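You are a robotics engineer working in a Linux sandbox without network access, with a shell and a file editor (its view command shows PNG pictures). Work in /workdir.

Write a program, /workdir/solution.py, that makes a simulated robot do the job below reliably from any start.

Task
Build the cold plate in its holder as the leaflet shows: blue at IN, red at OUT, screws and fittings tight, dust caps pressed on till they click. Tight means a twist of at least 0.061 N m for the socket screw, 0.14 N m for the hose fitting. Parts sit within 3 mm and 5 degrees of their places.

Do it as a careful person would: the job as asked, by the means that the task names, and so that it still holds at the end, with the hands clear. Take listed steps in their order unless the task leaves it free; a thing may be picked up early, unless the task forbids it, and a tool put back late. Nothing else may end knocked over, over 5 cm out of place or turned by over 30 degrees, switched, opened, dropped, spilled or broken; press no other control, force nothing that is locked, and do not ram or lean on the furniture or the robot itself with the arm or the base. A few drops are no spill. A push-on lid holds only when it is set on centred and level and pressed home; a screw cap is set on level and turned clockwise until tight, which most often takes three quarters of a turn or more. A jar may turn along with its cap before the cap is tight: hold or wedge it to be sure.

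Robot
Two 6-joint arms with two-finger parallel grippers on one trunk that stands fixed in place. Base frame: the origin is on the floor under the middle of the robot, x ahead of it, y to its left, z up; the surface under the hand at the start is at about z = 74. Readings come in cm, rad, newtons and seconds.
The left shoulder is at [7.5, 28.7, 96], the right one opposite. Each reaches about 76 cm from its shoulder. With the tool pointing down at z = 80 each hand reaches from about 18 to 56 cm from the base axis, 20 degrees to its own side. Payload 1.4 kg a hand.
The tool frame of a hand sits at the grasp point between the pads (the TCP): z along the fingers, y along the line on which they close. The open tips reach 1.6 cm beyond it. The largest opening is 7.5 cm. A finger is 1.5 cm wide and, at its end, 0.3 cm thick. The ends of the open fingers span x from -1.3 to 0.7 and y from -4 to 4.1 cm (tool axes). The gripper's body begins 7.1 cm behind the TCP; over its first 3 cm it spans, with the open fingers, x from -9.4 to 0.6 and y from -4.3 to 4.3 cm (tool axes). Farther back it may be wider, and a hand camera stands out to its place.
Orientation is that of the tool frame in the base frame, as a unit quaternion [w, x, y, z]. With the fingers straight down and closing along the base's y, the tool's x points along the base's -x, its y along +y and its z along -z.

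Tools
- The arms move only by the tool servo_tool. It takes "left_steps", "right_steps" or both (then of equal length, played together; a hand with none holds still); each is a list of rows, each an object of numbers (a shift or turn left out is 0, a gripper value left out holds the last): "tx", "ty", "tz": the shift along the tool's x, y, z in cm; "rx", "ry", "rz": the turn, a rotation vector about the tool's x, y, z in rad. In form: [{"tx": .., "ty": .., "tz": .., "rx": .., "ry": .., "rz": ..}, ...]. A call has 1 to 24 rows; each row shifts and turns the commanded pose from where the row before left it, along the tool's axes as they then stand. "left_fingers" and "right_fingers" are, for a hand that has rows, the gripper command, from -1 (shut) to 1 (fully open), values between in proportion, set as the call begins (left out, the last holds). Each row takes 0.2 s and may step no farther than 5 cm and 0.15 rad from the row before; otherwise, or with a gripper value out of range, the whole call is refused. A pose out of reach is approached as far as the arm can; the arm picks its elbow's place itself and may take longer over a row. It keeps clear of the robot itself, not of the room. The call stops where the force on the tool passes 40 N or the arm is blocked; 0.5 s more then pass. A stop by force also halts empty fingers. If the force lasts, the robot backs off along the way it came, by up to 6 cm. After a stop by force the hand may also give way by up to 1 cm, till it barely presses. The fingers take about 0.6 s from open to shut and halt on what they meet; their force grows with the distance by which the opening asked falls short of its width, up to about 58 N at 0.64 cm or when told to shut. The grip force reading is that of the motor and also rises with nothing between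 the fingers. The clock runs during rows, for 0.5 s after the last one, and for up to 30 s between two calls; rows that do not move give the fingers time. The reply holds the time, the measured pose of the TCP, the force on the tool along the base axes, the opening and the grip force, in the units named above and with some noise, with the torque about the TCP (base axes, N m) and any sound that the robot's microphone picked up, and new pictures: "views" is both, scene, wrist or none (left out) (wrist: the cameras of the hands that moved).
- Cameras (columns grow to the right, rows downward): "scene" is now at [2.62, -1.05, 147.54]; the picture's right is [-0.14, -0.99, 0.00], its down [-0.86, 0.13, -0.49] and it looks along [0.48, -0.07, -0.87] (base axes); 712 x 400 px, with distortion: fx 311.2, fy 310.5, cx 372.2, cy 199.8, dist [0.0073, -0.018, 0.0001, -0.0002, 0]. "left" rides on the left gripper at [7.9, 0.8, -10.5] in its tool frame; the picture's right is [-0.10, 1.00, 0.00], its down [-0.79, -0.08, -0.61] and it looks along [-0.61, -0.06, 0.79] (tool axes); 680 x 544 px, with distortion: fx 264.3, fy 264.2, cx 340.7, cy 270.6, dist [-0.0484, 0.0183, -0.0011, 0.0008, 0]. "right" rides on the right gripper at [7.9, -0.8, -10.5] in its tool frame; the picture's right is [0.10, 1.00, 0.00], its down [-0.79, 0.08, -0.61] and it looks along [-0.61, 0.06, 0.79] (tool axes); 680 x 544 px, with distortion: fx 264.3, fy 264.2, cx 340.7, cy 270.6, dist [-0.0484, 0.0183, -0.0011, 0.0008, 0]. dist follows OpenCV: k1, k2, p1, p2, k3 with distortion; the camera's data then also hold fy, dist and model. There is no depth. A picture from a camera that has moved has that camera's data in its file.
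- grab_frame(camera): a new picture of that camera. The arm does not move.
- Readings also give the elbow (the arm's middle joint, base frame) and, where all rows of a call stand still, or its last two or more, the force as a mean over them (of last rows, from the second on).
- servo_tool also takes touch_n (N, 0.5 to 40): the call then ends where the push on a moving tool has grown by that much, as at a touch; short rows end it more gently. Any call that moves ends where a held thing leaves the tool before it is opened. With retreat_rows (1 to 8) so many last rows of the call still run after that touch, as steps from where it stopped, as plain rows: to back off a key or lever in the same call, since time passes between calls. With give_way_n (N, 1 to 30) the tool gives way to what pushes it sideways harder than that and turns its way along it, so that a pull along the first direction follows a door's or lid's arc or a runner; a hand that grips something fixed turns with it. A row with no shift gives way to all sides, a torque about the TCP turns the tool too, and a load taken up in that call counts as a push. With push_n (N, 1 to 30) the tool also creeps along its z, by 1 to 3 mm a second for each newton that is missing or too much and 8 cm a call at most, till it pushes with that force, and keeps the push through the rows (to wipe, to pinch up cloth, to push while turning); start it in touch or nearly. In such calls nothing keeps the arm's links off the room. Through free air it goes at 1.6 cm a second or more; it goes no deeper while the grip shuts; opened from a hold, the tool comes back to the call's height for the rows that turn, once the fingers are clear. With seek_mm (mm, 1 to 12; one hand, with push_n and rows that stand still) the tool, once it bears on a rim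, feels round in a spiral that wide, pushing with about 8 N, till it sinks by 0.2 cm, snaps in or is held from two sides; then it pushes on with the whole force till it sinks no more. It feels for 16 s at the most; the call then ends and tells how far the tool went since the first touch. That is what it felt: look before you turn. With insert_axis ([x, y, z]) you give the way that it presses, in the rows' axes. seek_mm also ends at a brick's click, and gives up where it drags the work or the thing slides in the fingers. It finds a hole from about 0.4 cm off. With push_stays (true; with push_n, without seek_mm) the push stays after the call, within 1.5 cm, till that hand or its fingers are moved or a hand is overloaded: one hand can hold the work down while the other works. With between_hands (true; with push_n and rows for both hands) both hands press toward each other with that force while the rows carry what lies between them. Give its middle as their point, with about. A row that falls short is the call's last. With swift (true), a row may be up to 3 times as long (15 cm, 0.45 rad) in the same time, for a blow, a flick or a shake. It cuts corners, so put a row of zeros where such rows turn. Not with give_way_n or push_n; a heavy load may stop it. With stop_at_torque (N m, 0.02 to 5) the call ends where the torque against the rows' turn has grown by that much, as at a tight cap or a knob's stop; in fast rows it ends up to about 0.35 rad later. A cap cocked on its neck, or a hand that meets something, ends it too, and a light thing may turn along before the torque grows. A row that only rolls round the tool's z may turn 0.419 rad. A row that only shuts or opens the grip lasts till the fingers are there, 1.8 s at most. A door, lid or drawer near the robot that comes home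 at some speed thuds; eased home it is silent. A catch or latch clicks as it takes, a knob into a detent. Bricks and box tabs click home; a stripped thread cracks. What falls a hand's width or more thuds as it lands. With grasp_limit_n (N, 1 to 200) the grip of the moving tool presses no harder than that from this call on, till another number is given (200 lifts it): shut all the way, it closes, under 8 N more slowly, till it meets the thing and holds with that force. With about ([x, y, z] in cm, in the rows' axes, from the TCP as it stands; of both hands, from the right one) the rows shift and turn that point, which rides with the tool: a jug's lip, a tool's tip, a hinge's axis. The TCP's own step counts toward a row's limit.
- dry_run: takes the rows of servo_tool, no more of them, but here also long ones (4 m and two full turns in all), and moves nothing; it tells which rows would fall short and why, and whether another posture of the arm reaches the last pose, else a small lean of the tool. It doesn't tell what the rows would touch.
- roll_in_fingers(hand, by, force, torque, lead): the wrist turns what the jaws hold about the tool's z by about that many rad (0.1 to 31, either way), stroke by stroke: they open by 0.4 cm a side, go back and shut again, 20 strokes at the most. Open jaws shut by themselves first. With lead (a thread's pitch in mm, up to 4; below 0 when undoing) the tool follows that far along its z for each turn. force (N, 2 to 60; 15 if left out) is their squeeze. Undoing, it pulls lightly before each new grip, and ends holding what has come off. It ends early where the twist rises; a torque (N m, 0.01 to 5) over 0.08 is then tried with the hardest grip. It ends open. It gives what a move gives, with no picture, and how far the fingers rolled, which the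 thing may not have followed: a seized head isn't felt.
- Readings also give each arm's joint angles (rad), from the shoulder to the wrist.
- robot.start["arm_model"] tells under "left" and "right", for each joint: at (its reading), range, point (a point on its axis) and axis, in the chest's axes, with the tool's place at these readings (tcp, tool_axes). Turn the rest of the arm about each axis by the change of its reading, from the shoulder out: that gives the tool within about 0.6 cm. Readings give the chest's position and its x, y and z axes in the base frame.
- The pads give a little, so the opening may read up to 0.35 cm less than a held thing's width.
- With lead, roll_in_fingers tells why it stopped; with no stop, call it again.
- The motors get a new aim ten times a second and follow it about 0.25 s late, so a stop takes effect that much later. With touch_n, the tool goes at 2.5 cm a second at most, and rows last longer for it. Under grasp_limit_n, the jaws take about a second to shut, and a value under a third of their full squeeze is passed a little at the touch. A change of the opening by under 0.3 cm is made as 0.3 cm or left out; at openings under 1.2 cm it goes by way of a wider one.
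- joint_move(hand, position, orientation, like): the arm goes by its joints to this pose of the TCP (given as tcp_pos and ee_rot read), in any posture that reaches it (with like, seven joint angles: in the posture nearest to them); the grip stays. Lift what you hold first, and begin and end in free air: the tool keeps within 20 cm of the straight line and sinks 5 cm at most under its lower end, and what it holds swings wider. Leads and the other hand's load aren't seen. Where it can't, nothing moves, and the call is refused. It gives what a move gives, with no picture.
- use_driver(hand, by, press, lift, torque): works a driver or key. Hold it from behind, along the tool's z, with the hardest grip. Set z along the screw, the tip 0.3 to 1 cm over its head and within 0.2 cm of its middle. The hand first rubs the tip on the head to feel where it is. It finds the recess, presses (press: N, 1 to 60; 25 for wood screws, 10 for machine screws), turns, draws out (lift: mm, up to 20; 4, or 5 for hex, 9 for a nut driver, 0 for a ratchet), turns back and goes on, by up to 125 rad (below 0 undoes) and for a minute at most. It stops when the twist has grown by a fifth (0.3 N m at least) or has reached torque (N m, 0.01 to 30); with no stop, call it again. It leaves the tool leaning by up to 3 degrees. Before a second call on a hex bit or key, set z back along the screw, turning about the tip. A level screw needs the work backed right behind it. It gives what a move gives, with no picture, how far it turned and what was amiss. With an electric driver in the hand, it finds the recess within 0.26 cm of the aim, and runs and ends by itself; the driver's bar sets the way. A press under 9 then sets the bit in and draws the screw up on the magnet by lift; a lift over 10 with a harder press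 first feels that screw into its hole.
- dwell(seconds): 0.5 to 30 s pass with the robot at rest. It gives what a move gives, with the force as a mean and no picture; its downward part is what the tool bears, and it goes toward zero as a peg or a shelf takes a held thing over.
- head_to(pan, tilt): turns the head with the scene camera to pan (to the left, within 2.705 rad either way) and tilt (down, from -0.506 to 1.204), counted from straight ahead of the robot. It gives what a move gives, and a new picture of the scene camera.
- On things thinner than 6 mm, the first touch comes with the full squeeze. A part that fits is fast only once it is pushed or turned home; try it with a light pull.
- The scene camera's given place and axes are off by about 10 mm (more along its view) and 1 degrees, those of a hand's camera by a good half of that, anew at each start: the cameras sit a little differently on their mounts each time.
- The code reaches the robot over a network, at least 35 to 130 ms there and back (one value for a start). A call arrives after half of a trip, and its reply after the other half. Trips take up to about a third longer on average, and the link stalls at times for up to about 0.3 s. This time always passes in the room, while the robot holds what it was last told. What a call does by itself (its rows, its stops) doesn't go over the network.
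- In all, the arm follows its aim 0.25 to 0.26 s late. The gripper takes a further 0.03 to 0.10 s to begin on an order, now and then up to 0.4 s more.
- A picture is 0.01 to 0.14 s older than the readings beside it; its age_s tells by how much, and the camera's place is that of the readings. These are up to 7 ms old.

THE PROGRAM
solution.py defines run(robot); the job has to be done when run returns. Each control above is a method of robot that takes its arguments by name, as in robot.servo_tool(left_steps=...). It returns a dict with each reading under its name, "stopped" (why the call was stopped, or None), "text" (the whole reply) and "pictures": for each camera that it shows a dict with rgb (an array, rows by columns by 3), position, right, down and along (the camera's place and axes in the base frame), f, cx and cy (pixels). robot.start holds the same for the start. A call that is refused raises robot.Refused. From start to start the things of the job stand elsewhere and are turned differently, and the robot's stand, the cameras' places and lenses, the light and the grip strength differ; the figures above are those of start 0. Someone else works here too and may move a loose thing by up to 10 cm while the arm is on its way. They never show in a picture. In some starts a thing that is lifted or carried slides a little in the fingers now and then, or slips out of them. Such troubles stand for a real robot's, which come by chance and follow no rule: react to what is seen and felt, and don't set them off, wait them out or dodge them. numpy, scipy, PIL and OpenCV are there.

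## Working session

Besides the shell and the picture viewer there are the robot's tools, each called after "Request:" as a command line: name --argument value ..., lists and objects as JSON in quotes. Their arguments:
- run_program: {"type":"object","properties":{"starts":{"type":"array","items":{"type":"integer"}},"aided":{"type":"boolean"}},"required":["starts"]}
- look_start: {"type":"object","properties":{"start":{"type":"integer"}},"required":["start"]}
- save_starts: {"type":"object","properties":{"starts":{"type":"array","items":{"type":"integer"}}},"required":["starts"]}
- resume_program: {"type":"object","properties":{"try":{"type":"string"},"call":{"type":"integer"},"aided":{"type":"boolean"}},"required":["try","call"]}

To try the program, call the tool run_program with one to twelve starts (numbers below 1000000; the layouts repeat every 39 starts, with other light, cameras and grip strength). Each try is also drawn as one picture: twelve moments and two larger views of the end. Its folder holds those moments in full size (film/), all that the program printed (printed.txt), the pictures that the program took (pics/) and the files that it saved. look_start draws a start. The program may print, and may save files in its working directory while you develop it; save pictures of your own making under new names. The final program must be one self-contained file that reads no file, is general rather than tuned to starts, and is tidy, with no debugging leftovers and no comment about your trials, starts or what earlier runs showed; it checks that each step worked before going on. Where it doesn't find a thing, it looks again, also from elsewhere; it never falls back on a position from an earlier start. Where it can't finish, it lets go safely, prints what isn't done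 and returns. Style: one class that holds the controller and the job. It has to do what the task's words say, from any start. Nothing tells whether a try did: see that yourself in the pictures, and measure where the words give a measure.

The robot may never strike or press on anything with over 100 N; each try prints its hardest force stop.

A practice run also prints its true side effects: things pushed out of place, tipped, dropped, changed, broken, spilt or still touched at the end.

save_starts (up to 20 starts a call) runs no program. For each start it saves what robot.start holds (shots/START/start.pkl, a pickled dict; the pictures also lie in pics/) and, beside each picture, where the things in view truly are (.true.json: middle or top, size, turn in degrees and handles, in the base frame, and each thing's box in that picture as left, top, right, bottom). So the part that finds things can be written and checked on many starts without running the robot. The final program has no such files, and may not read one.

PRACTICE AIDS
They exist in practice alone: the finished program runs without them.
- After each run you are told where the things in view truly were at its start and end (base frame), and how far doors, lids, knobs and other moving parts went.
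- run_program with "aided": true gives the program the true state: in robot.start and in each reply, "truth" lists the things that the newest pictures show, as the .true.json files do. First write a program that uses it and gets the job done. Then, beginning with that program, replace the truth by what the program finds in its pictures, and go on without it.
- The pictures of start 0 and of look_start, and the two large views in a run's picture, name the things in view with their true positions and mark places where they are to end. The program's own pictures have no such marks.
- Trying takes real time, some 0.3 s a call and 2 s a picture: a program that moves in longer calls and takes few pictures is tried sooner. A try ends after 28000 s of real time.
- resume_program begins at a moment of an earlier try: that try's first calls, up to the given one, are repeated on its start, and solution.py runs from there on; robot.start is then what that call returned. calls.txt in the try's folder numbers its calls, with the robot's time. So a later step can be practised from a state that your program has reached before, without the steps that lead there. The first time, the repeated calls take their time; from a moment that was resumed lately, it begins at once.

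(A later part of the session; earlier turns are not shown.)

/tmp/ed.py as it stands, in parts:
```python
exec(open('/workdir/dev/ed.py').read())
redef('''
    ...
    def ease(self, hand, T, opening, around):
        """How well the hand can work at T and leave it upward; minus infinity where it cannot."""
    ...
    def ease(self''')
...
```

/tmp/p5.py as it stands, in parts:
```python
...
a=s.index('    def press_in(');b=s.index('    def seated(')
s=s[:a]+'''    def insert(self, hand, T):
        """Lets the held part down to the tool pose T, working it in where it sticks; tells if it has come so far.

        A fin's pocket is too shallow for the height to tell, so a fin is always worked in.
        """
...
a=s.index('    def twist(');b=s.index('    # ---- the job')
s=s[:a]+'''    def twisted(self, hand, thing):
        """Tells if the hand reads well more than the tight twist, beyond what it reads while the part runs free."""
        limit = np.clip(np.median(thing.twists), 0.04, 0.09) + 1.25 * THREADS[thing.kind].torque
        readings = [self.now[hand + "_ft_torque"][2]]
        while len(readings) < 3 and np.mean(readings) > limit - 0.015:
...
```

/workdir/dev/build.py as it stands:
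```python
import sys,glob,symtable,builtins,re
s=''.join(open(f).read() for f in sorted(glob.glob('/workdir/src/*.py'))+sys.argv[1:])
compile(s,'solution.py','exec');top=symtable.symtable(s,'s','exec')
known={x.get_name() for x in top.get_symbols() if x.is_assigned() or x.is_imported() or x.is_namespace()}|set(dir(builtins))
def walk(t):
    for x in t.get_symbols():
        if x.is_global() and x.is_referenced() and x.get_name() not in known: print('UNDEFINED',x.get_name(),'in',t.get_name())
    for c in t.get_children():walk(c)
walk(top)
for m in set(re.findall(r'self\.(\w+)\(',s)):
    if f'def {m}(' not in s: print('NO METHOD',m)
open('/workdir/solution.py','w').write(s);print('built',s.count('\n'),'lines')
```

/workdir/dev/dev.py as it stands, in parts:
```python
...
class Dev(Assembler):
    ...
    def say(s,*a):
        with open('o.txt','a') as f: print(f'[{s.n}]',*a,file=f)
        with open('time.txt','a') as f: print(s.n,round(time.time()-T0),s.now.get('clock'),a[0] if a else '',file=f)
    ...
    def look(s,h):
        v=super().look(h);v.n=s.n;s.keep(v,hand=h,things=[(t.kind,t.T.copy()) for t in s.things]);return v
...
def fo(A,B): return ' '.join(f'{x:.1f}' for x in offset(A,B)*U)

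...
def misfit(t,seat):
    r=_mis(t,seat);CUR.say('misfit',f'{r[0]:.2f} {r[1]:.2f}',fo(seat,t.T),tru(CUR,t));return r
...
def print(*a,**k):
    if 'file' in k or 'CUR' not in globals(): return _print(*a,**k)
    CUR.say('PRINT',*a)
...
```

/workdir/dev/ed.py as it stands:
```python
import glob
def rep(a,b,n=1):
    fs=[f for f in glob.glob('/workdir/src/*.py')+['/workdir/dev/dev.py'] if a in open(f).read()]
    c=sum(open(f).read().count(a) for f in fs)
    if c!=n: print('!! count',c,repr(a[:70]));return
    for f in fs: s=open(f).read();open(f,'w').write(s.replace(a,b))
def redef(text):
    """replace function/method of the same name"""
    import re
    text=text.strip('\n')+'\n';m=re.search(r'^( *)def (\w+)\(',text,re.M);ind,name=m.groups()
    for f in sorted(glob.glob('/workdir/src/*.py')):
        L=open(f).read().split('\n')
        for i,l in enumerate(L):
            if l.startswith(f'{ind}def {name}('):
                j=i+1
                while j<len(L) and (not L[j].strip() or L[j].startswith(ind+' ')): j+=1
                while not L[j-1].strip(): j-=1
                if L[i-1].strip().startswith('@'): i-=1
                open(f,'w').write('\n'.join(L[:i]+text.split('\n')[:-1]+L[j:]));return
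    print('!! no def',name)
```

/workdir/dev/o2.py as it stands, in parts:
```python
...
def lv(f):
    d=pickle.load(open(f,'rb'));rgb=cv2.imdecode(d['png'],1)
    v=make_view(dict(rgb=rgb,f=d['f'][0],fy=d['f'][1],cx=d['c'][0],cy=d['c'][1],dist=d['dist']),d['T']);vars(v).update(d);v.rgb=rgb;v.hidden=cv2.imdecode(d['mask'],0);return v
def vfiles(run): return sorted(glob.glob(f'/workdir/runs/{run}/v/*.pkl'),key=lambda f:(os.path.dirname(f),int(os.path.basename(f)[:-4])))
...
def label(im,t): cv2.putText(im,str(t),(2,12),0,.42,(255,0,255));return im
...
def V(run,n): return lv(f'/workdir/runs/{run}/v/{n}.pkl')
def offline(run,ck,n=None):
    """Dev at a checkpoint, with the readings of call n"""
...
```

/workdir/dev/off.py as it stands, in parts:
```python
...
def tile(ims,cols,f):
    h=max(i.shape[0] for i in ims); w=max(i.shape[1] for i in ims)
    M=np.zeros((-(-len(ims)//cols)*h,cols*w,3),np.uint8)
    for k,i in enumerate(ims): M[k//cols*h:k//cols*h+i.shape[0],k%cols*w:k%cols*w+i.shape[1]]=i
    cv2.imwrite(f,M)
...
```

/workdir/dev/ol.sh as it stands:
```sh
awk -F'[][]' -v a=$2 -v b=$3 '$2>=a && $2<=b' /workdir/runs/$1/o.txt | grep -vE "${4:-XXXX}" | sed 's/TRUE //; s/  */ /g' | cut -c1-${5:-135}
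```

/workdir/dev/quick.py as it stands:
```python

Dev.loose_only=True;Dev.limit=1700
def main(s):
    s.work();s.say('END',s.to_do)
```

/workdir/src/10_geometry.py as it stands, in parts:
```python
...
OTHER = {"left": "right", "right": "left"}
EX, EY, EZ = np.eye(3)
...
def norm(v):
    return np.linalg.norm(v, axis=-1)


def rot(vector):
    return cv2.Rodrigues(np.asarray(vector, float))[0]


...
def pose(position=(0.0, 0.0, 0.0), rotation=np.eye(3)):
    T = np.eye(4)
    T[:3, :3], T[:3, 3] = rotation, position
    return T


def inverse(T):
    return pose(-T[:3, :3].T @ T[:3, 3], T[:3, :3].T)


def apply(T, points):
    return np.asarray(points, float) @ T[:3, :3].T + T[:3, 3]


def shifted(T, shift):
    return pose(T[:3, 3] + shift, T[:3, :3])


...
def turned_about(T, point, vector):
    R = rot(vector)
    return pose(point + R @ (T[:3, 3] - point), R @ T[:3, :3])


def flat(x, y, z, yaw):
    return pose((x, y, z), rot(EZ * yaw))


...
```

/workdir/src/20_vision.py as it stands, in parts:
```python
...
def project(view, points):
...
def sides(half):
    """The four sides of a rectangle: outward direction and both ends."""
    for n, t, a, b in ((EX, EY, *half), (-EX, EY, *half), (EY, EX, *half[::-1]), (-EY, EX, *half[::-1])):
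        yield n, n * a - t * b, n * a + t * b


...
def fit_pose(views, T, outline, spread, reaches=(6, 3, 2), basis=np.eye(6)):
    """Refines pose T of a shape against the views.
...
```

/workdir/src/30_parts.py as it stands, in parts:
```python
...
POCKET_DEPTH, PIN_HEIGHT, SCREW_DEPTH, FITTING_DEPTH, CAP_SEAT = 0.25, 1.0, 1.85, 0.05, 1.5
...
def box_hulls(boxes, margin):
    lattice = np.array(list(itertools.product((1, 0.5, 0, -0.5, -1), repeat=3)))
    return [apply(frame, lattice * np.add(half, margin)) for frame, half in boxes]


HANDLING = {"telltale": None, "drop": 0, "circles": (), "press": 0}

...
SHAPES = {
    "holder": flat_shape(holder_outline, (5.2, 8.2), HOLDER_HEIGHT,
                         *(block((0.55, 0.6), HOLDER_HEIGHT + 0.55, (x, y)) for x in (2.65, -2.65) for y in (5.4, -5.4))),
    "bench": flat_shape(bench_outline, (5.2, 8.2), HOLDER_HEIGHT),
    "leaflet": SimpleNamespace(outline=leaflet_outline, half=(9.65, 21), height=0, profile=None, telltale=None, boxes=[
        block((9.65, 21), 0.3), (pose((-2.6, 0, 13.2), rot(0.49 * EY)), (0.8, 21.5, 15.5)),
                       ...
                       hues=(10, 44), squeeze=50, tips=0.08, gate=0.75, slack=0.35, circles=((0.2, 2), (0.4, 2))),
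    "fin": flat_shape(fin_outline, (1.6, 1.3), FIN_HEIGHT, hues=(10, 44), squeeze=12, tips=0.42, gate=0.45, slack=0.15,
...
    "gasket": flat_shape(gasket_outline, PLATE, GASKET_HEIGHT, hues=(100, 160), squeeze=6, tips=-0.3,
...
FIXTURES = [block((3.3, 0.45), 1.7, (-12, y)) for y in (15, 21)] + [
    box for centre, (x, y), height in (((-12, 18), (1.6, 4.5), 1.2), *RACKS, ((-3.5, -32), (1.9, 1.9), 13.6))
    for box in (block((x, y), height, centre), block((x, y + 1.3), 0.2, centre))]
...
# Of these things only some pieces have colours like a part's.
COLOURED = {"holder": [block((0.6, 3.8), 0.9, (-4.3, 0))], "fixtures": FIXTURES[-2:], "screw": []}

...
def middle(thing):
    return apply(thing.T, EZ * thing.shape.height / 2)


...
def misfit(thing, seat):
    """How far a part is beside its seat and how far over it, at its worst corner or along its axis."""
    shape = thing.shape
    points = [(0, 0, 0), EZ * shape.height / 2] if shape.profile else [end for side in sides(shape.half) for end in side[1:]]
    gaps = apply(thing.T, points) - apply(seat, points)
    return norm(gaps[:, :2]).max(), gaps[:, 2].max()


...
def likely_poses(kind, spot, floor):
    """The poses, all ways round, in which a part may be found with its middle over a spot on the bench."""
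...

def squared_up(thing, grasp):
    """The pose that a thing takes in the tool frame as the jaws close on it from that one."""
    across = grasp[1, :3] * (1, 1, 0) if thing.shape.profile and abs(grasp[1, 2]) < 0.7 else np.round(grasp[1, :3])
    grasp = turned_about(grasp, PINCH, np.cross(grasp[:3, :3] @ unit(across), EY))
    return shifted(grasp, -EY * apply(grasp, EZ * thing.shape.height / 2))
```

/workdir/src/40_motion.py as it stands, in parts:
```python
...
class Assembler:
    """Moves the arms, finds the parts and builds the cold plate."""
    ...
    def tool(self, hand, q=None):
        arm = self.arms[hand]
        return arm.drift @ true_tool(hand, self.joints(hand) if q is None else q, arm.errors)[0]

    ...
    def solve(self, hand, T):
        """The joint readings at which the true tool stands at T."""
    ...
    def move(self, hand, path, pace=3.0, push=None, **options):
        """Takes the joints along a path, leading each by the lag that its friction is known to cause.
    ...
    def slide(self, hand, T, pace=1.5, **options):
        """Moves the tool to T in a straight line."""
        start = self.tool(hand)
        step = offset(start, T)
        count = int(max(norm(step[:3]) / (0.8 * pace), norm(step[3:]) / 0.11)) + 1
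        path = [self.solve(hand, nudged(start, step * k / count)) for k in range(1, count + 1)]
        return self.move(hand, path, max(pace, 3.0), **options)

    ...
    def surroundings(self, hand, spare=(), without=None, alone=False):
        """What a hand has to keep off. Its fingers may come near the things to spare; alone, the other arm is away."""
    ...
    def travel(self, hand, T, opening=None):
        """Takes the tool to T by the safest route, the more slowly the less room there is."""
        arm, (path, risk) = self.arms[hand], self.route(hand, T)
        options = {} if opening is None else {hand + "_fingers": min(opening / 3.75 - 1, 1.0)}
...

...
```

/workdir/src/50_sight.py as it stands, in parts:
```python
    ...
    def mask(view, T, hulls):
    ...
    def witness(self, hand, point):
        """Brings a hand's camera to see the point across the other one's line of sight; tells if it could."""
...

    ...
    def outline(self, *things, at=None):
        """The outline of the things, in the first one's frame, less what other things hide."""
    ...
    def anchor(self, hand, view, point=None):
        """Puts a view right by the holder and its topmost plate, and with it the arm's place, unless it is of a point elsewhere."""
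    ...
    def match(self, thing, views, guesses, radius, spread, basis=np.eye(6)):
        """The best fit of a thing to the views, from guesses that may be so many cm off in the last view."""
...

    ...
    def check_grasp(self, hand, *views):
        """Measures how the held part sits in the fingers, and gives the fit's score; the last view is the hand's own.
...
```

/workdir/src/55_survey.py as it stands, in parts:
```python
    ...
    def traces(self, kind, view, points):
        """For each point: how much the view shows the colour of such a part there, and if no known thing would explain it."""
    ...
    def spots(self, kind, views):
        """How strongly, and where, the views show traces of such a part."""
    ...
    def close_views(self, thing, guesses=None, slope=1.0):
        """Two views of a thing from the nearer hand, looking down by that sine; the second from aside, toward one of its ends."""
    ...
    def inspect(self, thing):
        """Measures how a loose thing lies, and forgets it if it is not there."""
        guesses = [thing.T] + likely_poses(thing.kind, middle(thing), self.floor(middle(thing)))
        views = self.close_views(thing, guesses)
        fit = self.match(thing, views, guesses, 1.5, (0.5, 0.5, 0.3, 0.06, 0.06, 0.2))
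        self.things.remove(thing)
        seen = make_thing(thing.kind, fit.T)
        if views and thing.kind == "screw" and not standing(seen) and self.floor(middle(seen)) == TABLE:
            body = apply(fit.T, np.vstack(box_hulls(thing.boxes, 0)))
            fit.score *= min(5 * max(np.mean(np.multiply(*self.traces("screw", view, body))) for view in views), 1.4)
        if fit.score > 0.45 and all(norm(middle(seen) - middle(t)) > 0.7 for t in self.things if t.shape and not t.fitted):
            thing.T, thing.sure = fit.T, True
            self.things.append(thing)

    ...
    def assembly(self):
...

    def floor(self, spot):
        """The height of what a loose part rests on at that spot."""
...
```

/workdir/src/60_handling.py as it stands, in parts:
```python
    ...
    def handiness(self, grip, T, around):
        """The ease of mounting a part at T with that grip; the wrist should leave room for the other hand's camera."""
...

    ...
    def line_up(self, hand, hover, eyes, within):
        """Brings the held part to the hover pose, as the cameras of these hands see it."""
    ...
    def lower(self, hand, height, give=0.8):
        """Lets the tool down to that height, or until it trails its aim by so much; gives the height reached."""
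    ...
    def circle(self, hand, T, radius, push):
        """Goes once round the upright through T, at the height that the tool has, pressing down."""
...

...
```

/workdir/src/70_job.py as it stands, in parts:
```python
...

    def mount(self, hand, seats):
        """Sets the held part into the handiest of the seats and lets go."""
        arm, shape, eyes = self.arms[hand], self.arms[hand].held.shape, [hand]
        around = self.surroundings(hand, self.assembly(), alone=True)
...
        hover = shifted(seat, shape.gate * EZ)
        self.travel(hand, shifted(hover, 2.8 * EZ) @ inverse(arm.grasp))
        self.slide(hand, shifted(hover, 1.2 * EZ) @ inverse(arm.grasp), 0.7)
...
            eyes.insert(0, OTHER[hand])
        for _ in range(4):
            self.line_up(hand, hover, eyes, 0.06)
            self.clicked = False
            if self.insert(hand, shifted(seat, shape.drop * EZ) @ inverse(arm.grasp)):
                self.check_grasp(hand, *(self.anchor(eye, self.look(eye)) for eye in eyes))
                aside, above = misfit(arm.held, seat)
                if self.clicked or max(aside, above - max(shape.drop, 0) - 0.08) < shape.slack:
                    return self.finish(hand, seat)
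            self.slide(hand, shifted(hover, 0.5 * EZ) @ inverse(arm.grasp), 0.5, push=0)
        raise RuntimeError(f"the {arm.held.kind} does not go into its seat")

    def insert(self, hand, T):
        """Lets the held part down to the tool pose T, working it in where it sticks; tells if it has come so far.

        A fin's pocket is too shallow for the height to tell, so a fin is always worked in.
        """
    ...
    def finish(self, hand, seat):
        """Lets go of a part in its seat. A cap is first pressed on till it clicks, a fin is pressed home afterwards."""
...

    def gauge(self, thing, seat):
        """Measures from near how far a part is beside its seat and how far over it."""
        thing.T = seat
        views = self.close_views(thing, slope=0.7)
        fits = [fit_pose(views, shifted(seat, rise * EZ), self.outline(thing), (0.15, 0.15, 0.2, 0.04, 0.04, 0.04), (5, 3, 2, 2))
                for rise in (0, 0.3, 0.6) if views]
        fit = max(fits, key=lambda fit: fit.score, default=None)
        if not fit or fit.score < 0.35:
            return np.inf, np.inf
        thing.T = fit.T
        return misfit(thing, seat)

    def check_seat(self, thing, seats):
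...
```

```bash
cd /workdir && cat > /tmp/e.py <<'E'
exec(open('/workdir/dev/ed.py').read())
rep('''def squared_up(thing, grasp):
''','''def perched_poses(thing):
    """The poses in which a flat part may be left that has missed its seat: a little turned, and raised at one side or all over."""
    tips = [(0 * EZ, rise) for rise in (0.25, 1.0)]
    tips += [(sign * axis * rise / half, min(rise, 0.5)) for axis, half in zip((EY, EX), thing.shape.half)
             for sign in (1, -1) for rise in (0.15, 0.35, 0.7, 1.15) if rise < 0.45 * half]
    return [] if thing.shape.profile else [thing.T @ flat(0, 0, rise, turn) @ pose(0 * EZ, rot(tip))
                                           for tip, rise in tips for turn in np.arange(-0.3, 0.31, 0.1)]


def cornered(seat, corner, tip, draw, turn):
    """A block's pose near its seat: tipped down at one corner, drawn out toward that corner, and turned about it."""
    sign = np.sign(corner)
    return seat @ shifted(turned_about(np.eye(4), corner, 0.06 * tip * np.cross(EZ, sign) + turn * EZ), draw * sign)


def squared_up(thing, grasp):
''')
rep('''        guesses = [thing.T] + likely_poses(thing.kind, middle(thing), self.floor(middle(thing)))
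        views = self.close_views(thing, guesses)
''','''        guesses = [thing.T] + likely_poses(thing.kind, middle(thing), self.floor(middle(thing)))
        views = self.close_views(thing, guesses if thing.shape.profile else None)
''')
redef('''    def gauge(self, thing, seat):
        """Measures from near how far a part is beside its seat and how far over it."""
        thing.T, spread = seat, (0.15, 0.15, 0.2, 0.05, 0.05, 0.05)
        views = self.close_views(thing, slope=0.7)
        fit = self.match(thing, views, [shifted(seat, rise * EZ) for rise in (0, 0.3, 0.6)], 0.05, spread)
        if fit.score < 0.75:
            fit = max(fit, self.match(thing, views, [seat] + perched_poses(thing), 2.8, spread), key=lambda fit: fit.score)
        if fit.score < 0.35:
            return np.inf, np.inf
        thing.T = fit.T
        return misfit(thing, seat)
''')
redef('''    def mount(self, hand, seats):
        """Sets the held part into the handiest of the seats and lets go."""
        arm, shape, eyes = self.arms[hand], self.arms[hand].held.shape, [hand]
        around = self.surroundings(hand, self.assembly(), alone=True)
        entry = seat = max(seats, key=lambda T: self.handiness(arm.grip, shifted(T, shape.drop * EZ), around))
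        if shape.snug:
            corner = max((end for _, end, _ in sides(shape.half)),
                         key=lambda corner: self.ease(hand, cornered(seat, corner, 1, 0, 0) @ arm.grip.hold, arm.grip.width, around))
            entry = cornered(seat, corner, 1, -0.22, 0)
        hover = shifted(entry, shape.gate * EZ)
        self.travel(hand, shifted(hover, 2.8 * EZ) @ inverse(arm.grasp))
        self.slide(hand, shifted(hover, 1.2 * EZ) @ inverse(arm.grasp), 0.7)
        if self.witness(OTHER[hand], apply(hover, 0.3 * shape.height * EZ)):
            eyes.insert(0, OTHER[hand])
        for _ in range(4):
            self.line_up(hand, hover, eyes, shape.within)
            self.clicked = False
            if self.nest(hand, seat, corner) if shape.snug else self.insert(hand, shifted(seat, shape.drop * EZ)):
                self.check_grasp(hand, *(self.anchor(eye, self.look(eye)) for eye in eyes))
                aside, above = misfit(arm.held, seat)
                if self.clicked or max(aside, above - max(shape.drop, 0) - 0.06) < shape.slack:
                    return self.finish(hand, seat)
            self.slide(hand, shifted(hover, 0.8 * EZ) @ inverse(arm.grasp), 0.5, push=0)
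        raise RuntimeError(f"the {arm.held.kind} does not go into its seat")
''')
redef('''    def insert(self, hand, goal):
        """Lets the held part down to its goal, working it in where it sticks; tells if it has come so far."""
        arm = self.arms[hand]
        T = goal @ inverse(arm.grasp)
        self.lower(hand, T[2, 3])
        for radius, push in arm.held.shape.circles:
            if self.tool(hand)[2, 3] > T[2, 3] + 0.2:
                self.circle(hand, T, radius, push)
        return self.clicked or self.tool(hand)[2, 3] < T[2, 3] + 0.28

    def nest(self, hand, seat, corner):
        """Dips a corner of the held block into its pocket, draws it against both walls and rights it; tells if it is low enough."""
        grasp = self.arms[hand].grasp

        def height():
            return apply(self.tool(hand) @ grasp, corner)[2] - seat[2, 3]
        self.lower(hand, self.tool(hand)[2, 3] - height(), 0.35)
        for push, steps in ((3, ((1, -0.1, 0), (1, 0.1, 0), (1, 0.3, 0), (1, 0.6, 0))),
                            (4, ((0.7, 0.5, 0.02), (0.4, 0.5, -0.02), (0.2, 0.4, 0.02), (0, 0.4, -0.02), (0, 0.3, 0))),
                            (9, ((0, 0.2, 0.02), (0, 0.1, -0.02), (0, 0, 0)))):
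            level = shifted(seat, height() * EZ)
            self.move(hand, [self.solve(hand, cornered(level, corner, *step) @ inverse(grasp)) for step in steps], push=push)
        return height() < POCKET_DEPTH
''')
rep('''"circles": (), "press": 0}''','''"within": 0.06, "circles": (), "snug": False, "press": 0}''')
rep('''gate=0.45, slack=0.15,
                      circles=((0.1, 2), (0.2, 2), (0.3, 3), (0.15, 8)), press=22),''','''gate=0.6, within=0.1,
                      slack=0.15, snug=True, press=22),''')
E
python /tmp/e.py; sed -n '/^def sides/,/^$/p;/^def turned_about/,/^$/p' src/*.py; cat >> dev/dev.py <<'E'

def _ne(s,h,seat,corner):
    old=s.move
    def mv(hh,p,*a,**k):
        r=Assembler.move(s,hh,p,*a,**k);T=s.tool(h)@s.arms[h].grasp
        s.say('circle',0,k.get('push'),f'z{apply(T,corner)[2]:.2f}',np.sign(corner[:2])*apply(inverse(seat)@T,corner)[:2]*10-np.abs(corner[:2])*10,s.now[h+"_wrist_force"]);return r
    s.move=mv
    try: return Assembler.nest(s,h,seat,corner)
    finally: del s.move
Dev.nest=_ne
E
sed -i 's/sc\[-3:\]/round(s.lastfit.score,2)/' dev/dev.py; sed -i 's/1700/2300/' dev/quick.py; python dev/build.py dev/dev.py dev/quick.py; bash dev/ol.sh 043_start115 120 175 "find|lower|settle" 130 | head -12; grep "inspect.*cap" runs/043_start103/o.txt | cut -c1-150
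```

```text
def turned_about(T, point, vector):
    R = rot(vector)
    return pose(point + R @ (T[:3, 3] - point), R @ T[:3, :3])

def sides(half):
    """The four sides of a rectangle: outward direction and both ends."""
    for n, t, a, b in ((EX, EY, *half), (-EX, EY, *half), (EY, EX, *half[::-1]), (-EY, EX, *half[::-1])):
        yield n, n * a - t * b, n * a + t * b

UNDEFINED CUR in misfit
UNDEFINED CUR in print
built 1969 lines
[120] inspect screw True 0.80 s0.3 (33.06,-4.54,74.08|y1.5 t85.4@2) d[1.03 1.11 1.16] y-106.0 t85 z[73.7, 74.9]
[120] survey 8 views; missing []
[120] plan base (56.34,21.49,74.21|y80.5 t1.6@67) NONE
[120] plan fin (47.34,22.98,74.10|y0.1 t3.6@-97) left way0 lean5 m7.32 f0.0 VIA (38.03,5.30,74.00|y-29.7 t0.0@0)
[131] take True w2.58
[142] inspect base True 0.79 s0.0 (56.49,21.27,74.26|y80.6 t0.6@-70) d[ 0.7 -0.82 2.62] y-100.0 t0 z[74.0, 75.7]
[146] inspect fin True 0.71 s0.0 (37.92,5.17,73.88|y-29.8 t3.0@83) d[0.76 0.85 0.98] y-31.0 t0 z[74.0, 75.3]
[146] plan base (56.49,21.27,74.26|y80.6 t0.6@-70) left way2 lean33 m5.21 f1.1 VIA (53.03,22.80,74.00|y45.0 t0.0@0)
[156] take True w5.58
[167] inspect base True 0.95 s0.0 (53.13,23.15,74.26|y33.9 t0.6@-12) d[ 1.93 -1.32 2.66] y-147.0 t0 z[74.0, 75.7]
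[167] plan base (53.13,23.15,74.26|y33.9 t0.6@-12) left way0 lean39 m6.93 f0.0 
[88] inspect red cap True 0.61 s1.0 (57.79,-13.17,74.29|y0.0 t0.4@130) TRUE d[-2.12 -1.63 -2.85] y-103.0 t0 z[74.0, 76.0]
```

```bash
cd /workdir && cat > /tmp/e.py <<'E'
exec(open('/workdir/dev/ed.py').read())
rep('''def sides(half):
''','''def corners(half):
    return [np.array([a * half[0], b * half[1], 0]) for a in (1, -1) for b in (1, -1)]


def sides(half):
''')
rep("[end for side in sides(shape.half) for end in side[1:]]","corners(shape.half)")
rep('''            corner = max((end for _, end, _ in sides(shape.half)),
                         key=lambda corner: self.ease(hand, cornered(seat, corner, 1, 0, 0) @ arm.grip.hold, arm.grip.width, around))
''','''            corner = max(corners(shape.half), key=lambda point: self.handiness(arm.grip, cornered(seat, point, 1, 0, 0), around))
''')
E
python /tmp/e.py;  python dev/build.py dev/dev.py dev/quick.py; head -4 runs/043_start103/o.txt | cut -c1-250; cat > /tmp/w.py <<'E'
exec(open('/workdir/dev/o2.py').read())
r='043_start103'
ck=min(int(os.path.basename(f)[3:-4]) for f in glob.glob(f'runs/{r}/ck_*'))
s=offline(r,ck);vs=[lv(f) for f in vfiles(r) if ck<int(os.path.basename(f)[:-4])<=ck+18]
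p=apply(inverse(s.F),np.array((62,-18.5,74.9)));ims=[]
for v in vs:
    print(v.n,v.hand,s.traces('blue cap',v,p[None]))
    if v.hand=='right':
        im=v.rgb[...,::-1].copy();b=SimpleNamespace(**{**vars(v),'hidden':v.hidden*0})
        t=s.known('leaflet')[1];s.mask(b,t.T,box_hulls(t.boxes,.4));im[cv2.Canny(b.hidden,1,2)>0]=(255,0,255);cv2.circle(im,tuple(project(v,p).astype(int).tolist()),14,(0,255,0));ims.append(label(im,v.n))
print(s.spots('blue cap',vs));tile([cv2.resize(i,None,fx=.7,fy=.7) for i in ims[:4]],2,'/tmp/a.png')
E
python /tmp/w.py
```

```text
UNDEFINED CUR in misfit
UNDEFINED CUR in print
built 1972 lines
[3] bench ['(50.59,-2.28,74.00|y-1.1 t0.0@0)', '(79.87,20.76,74.00|y-4.8 t0.0@0)', '(71.51,-25.16,74.00|y177.6 t0.0@0)'] 29.1 2.8 0.0 0.0 0.0 1.1
[19] calibrate left 9
[36] calibrate right 9
[37] CHECKPOINT prepared
39 left (array([1.], dtype=float32), array([False]))
41 left (array([1.], dtype=float32), array([False]))
43 left (array([0.], dtype=float32), array([False]))
45 left (array([0.], dtype=float32), array([False]))
48 right (array([1.], dtype=float32), array([False]))
50 right (array([0.], dtype=float32), array([False]))
52 right (array([0.], dtype=float32), array([False]))
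54 right (array([1.], dtype=float32), array([False]))
[(np.float64(0.6394934691787485), array([ 48.27, -17.99,  75.  ])), (np.float64(0.46211286716076566), array([59.02, 31.56, 75.  ])), (np.float64(0.41243264786725253), array([56.51, 31.36, 75.  ]))]
```

View /tmp/a.png

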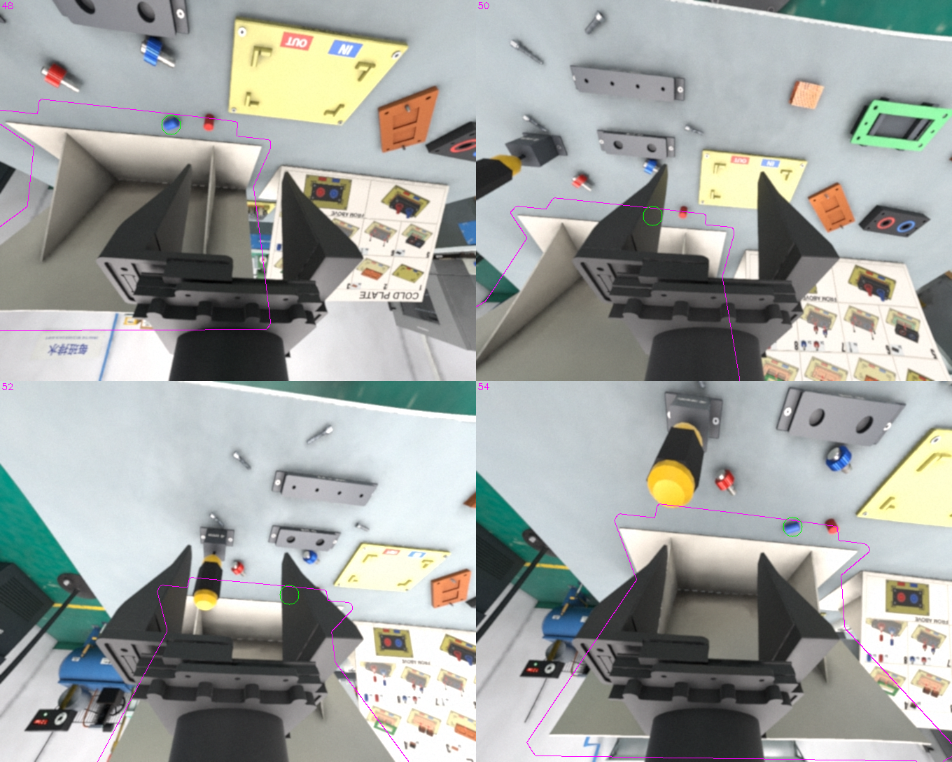

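```bash
cd /workdir && cat > /tmp/e.py <<'E'
exec(open('/workdir/dev/ed.py').read())
rep('''"fixtures": FIXTURES[-2:], "screw": []}''','''"fixtures": FIXTURES[-2:], "screw": [],
            "leaflet": SHAPES["leaflet"].boxes[1:2]}''')
E
python /tmp/e.py;  python dev/build.py dev/dev.py dev/quick.py; cat > /tmp/w.py <<'E'
exec(open('/workdir/dev/o2.py').read())
for r,ck,ns,kind in (('043_start106',287,(317,319),'gasket'),('043_start89',231,(353,355),'fin'),('043_start103',486,(544,546),'fin')):
    s=offline(r,ck);vs=[V(r,n) for n in ns]
    T=min((T for k,T in vs[0].things if k==kind and all(norm(T[:3,3]-t.T[:3,3])>.01 for t in s.assembly())),key=lambda T:norm(T[:3,3]-s.holder.T[:3,3]))
    t=[t for t in s.known(kind) if not t.fitted][0];t.T=T
    s.close_views=lambda *a,**k:[s.anchor(v.hand,v) for v in vs]
    t0=time.time();print(s.gauge(t,T),s.lastfit.score,fo(T,t.T),time.time()-t0)
E
python /tmp/w.py
```

```text
UNDEFINED CUR in misfit
UNDEFINED CUR in print
built 1973 lines
(np.float64(2.031463451279487), np.float64(1.8665278402315408)) 0.492741410359956 17.0 0.1 6.4 0.3 25.4 -0.7 2.1883673667907715
(np.float64(0.8123278808838119), np.float64(0.4048160200739943)) 0.8877801931375044 -0.1 7.6 1.8 7.6 -0.3 1.8 3.2607951164245605
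(np.float64(0.09874353484166333), np.float64(0.21182008932055396)) 0.653106595945166 0.9 -0.4 1.0 0.2 -4.7 -0.1 3.1958425045013428
```

```bash
cd /workdir && cat > /tmp/e.py <<'E'
exec(open('/workdir/dev/ed.py').read())
redef('''    def gauge(self, thing, seat):
        """Measures from near how far a part is beside its seat and how far over it."""
        thing.T, spread = seat, (0.15, 0.15, 0.2, 0.04, 0.04, 0.04)
        views = self.close_views(thing, slope=0.7)
        guesses = [shifted(seat, rise * EZ) for rise in (0, 0.3, 0.6)]
        guesses.append(self.match(thing, views, guesses + perched_poses(thing), 2.8, spread).T)
        fits = [fit_pose(views, T, self.outline(thing, at=T), spread, (5, 3, 2, 2)) for T in guesses if views]
        fit = max(fits, key=lambda fit: fit.score + 0.08 * (fit is fits[0]), default=None)
        if not fit or fit.score < 0.35:
            return np.inf, np.inf
        thing.T = fit.T
        return misfit(thing, seat)
''')
E
python /tmp/e.py; sed -i "s/t.fitted,round(s.lastfit.score,2)/t.fitted,sc[-4:]/" dev/dev.py; python dev/build.py dev/dev.py dev/quick.py; python /tmp/w.py
```

```text
UNDEFINED CUR in misfit
UNDEFINED CUR in print
built 1974 lines
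(np.float64(2.1803313156419972), np.float64(1.6844619271232375)) 0.4945718250152668 18.7 -2.0 4.7 0.7 25.2 -0.3 2.0309176445007324
(np.float64(0.7941077774203585), np.float64(0.40147455248440167)) 0.8848552653503696 -0.1 7.5 1.8 7.6 -0.3 1.1 3.2489452362060547
(np.float64(0.04216583061269089), np.float64(-0.018097832574852646)) 0.6498595900077725 0.1 -0.3 -0.3 -0.3 0.0 -0.2 3.0625996589660645
```

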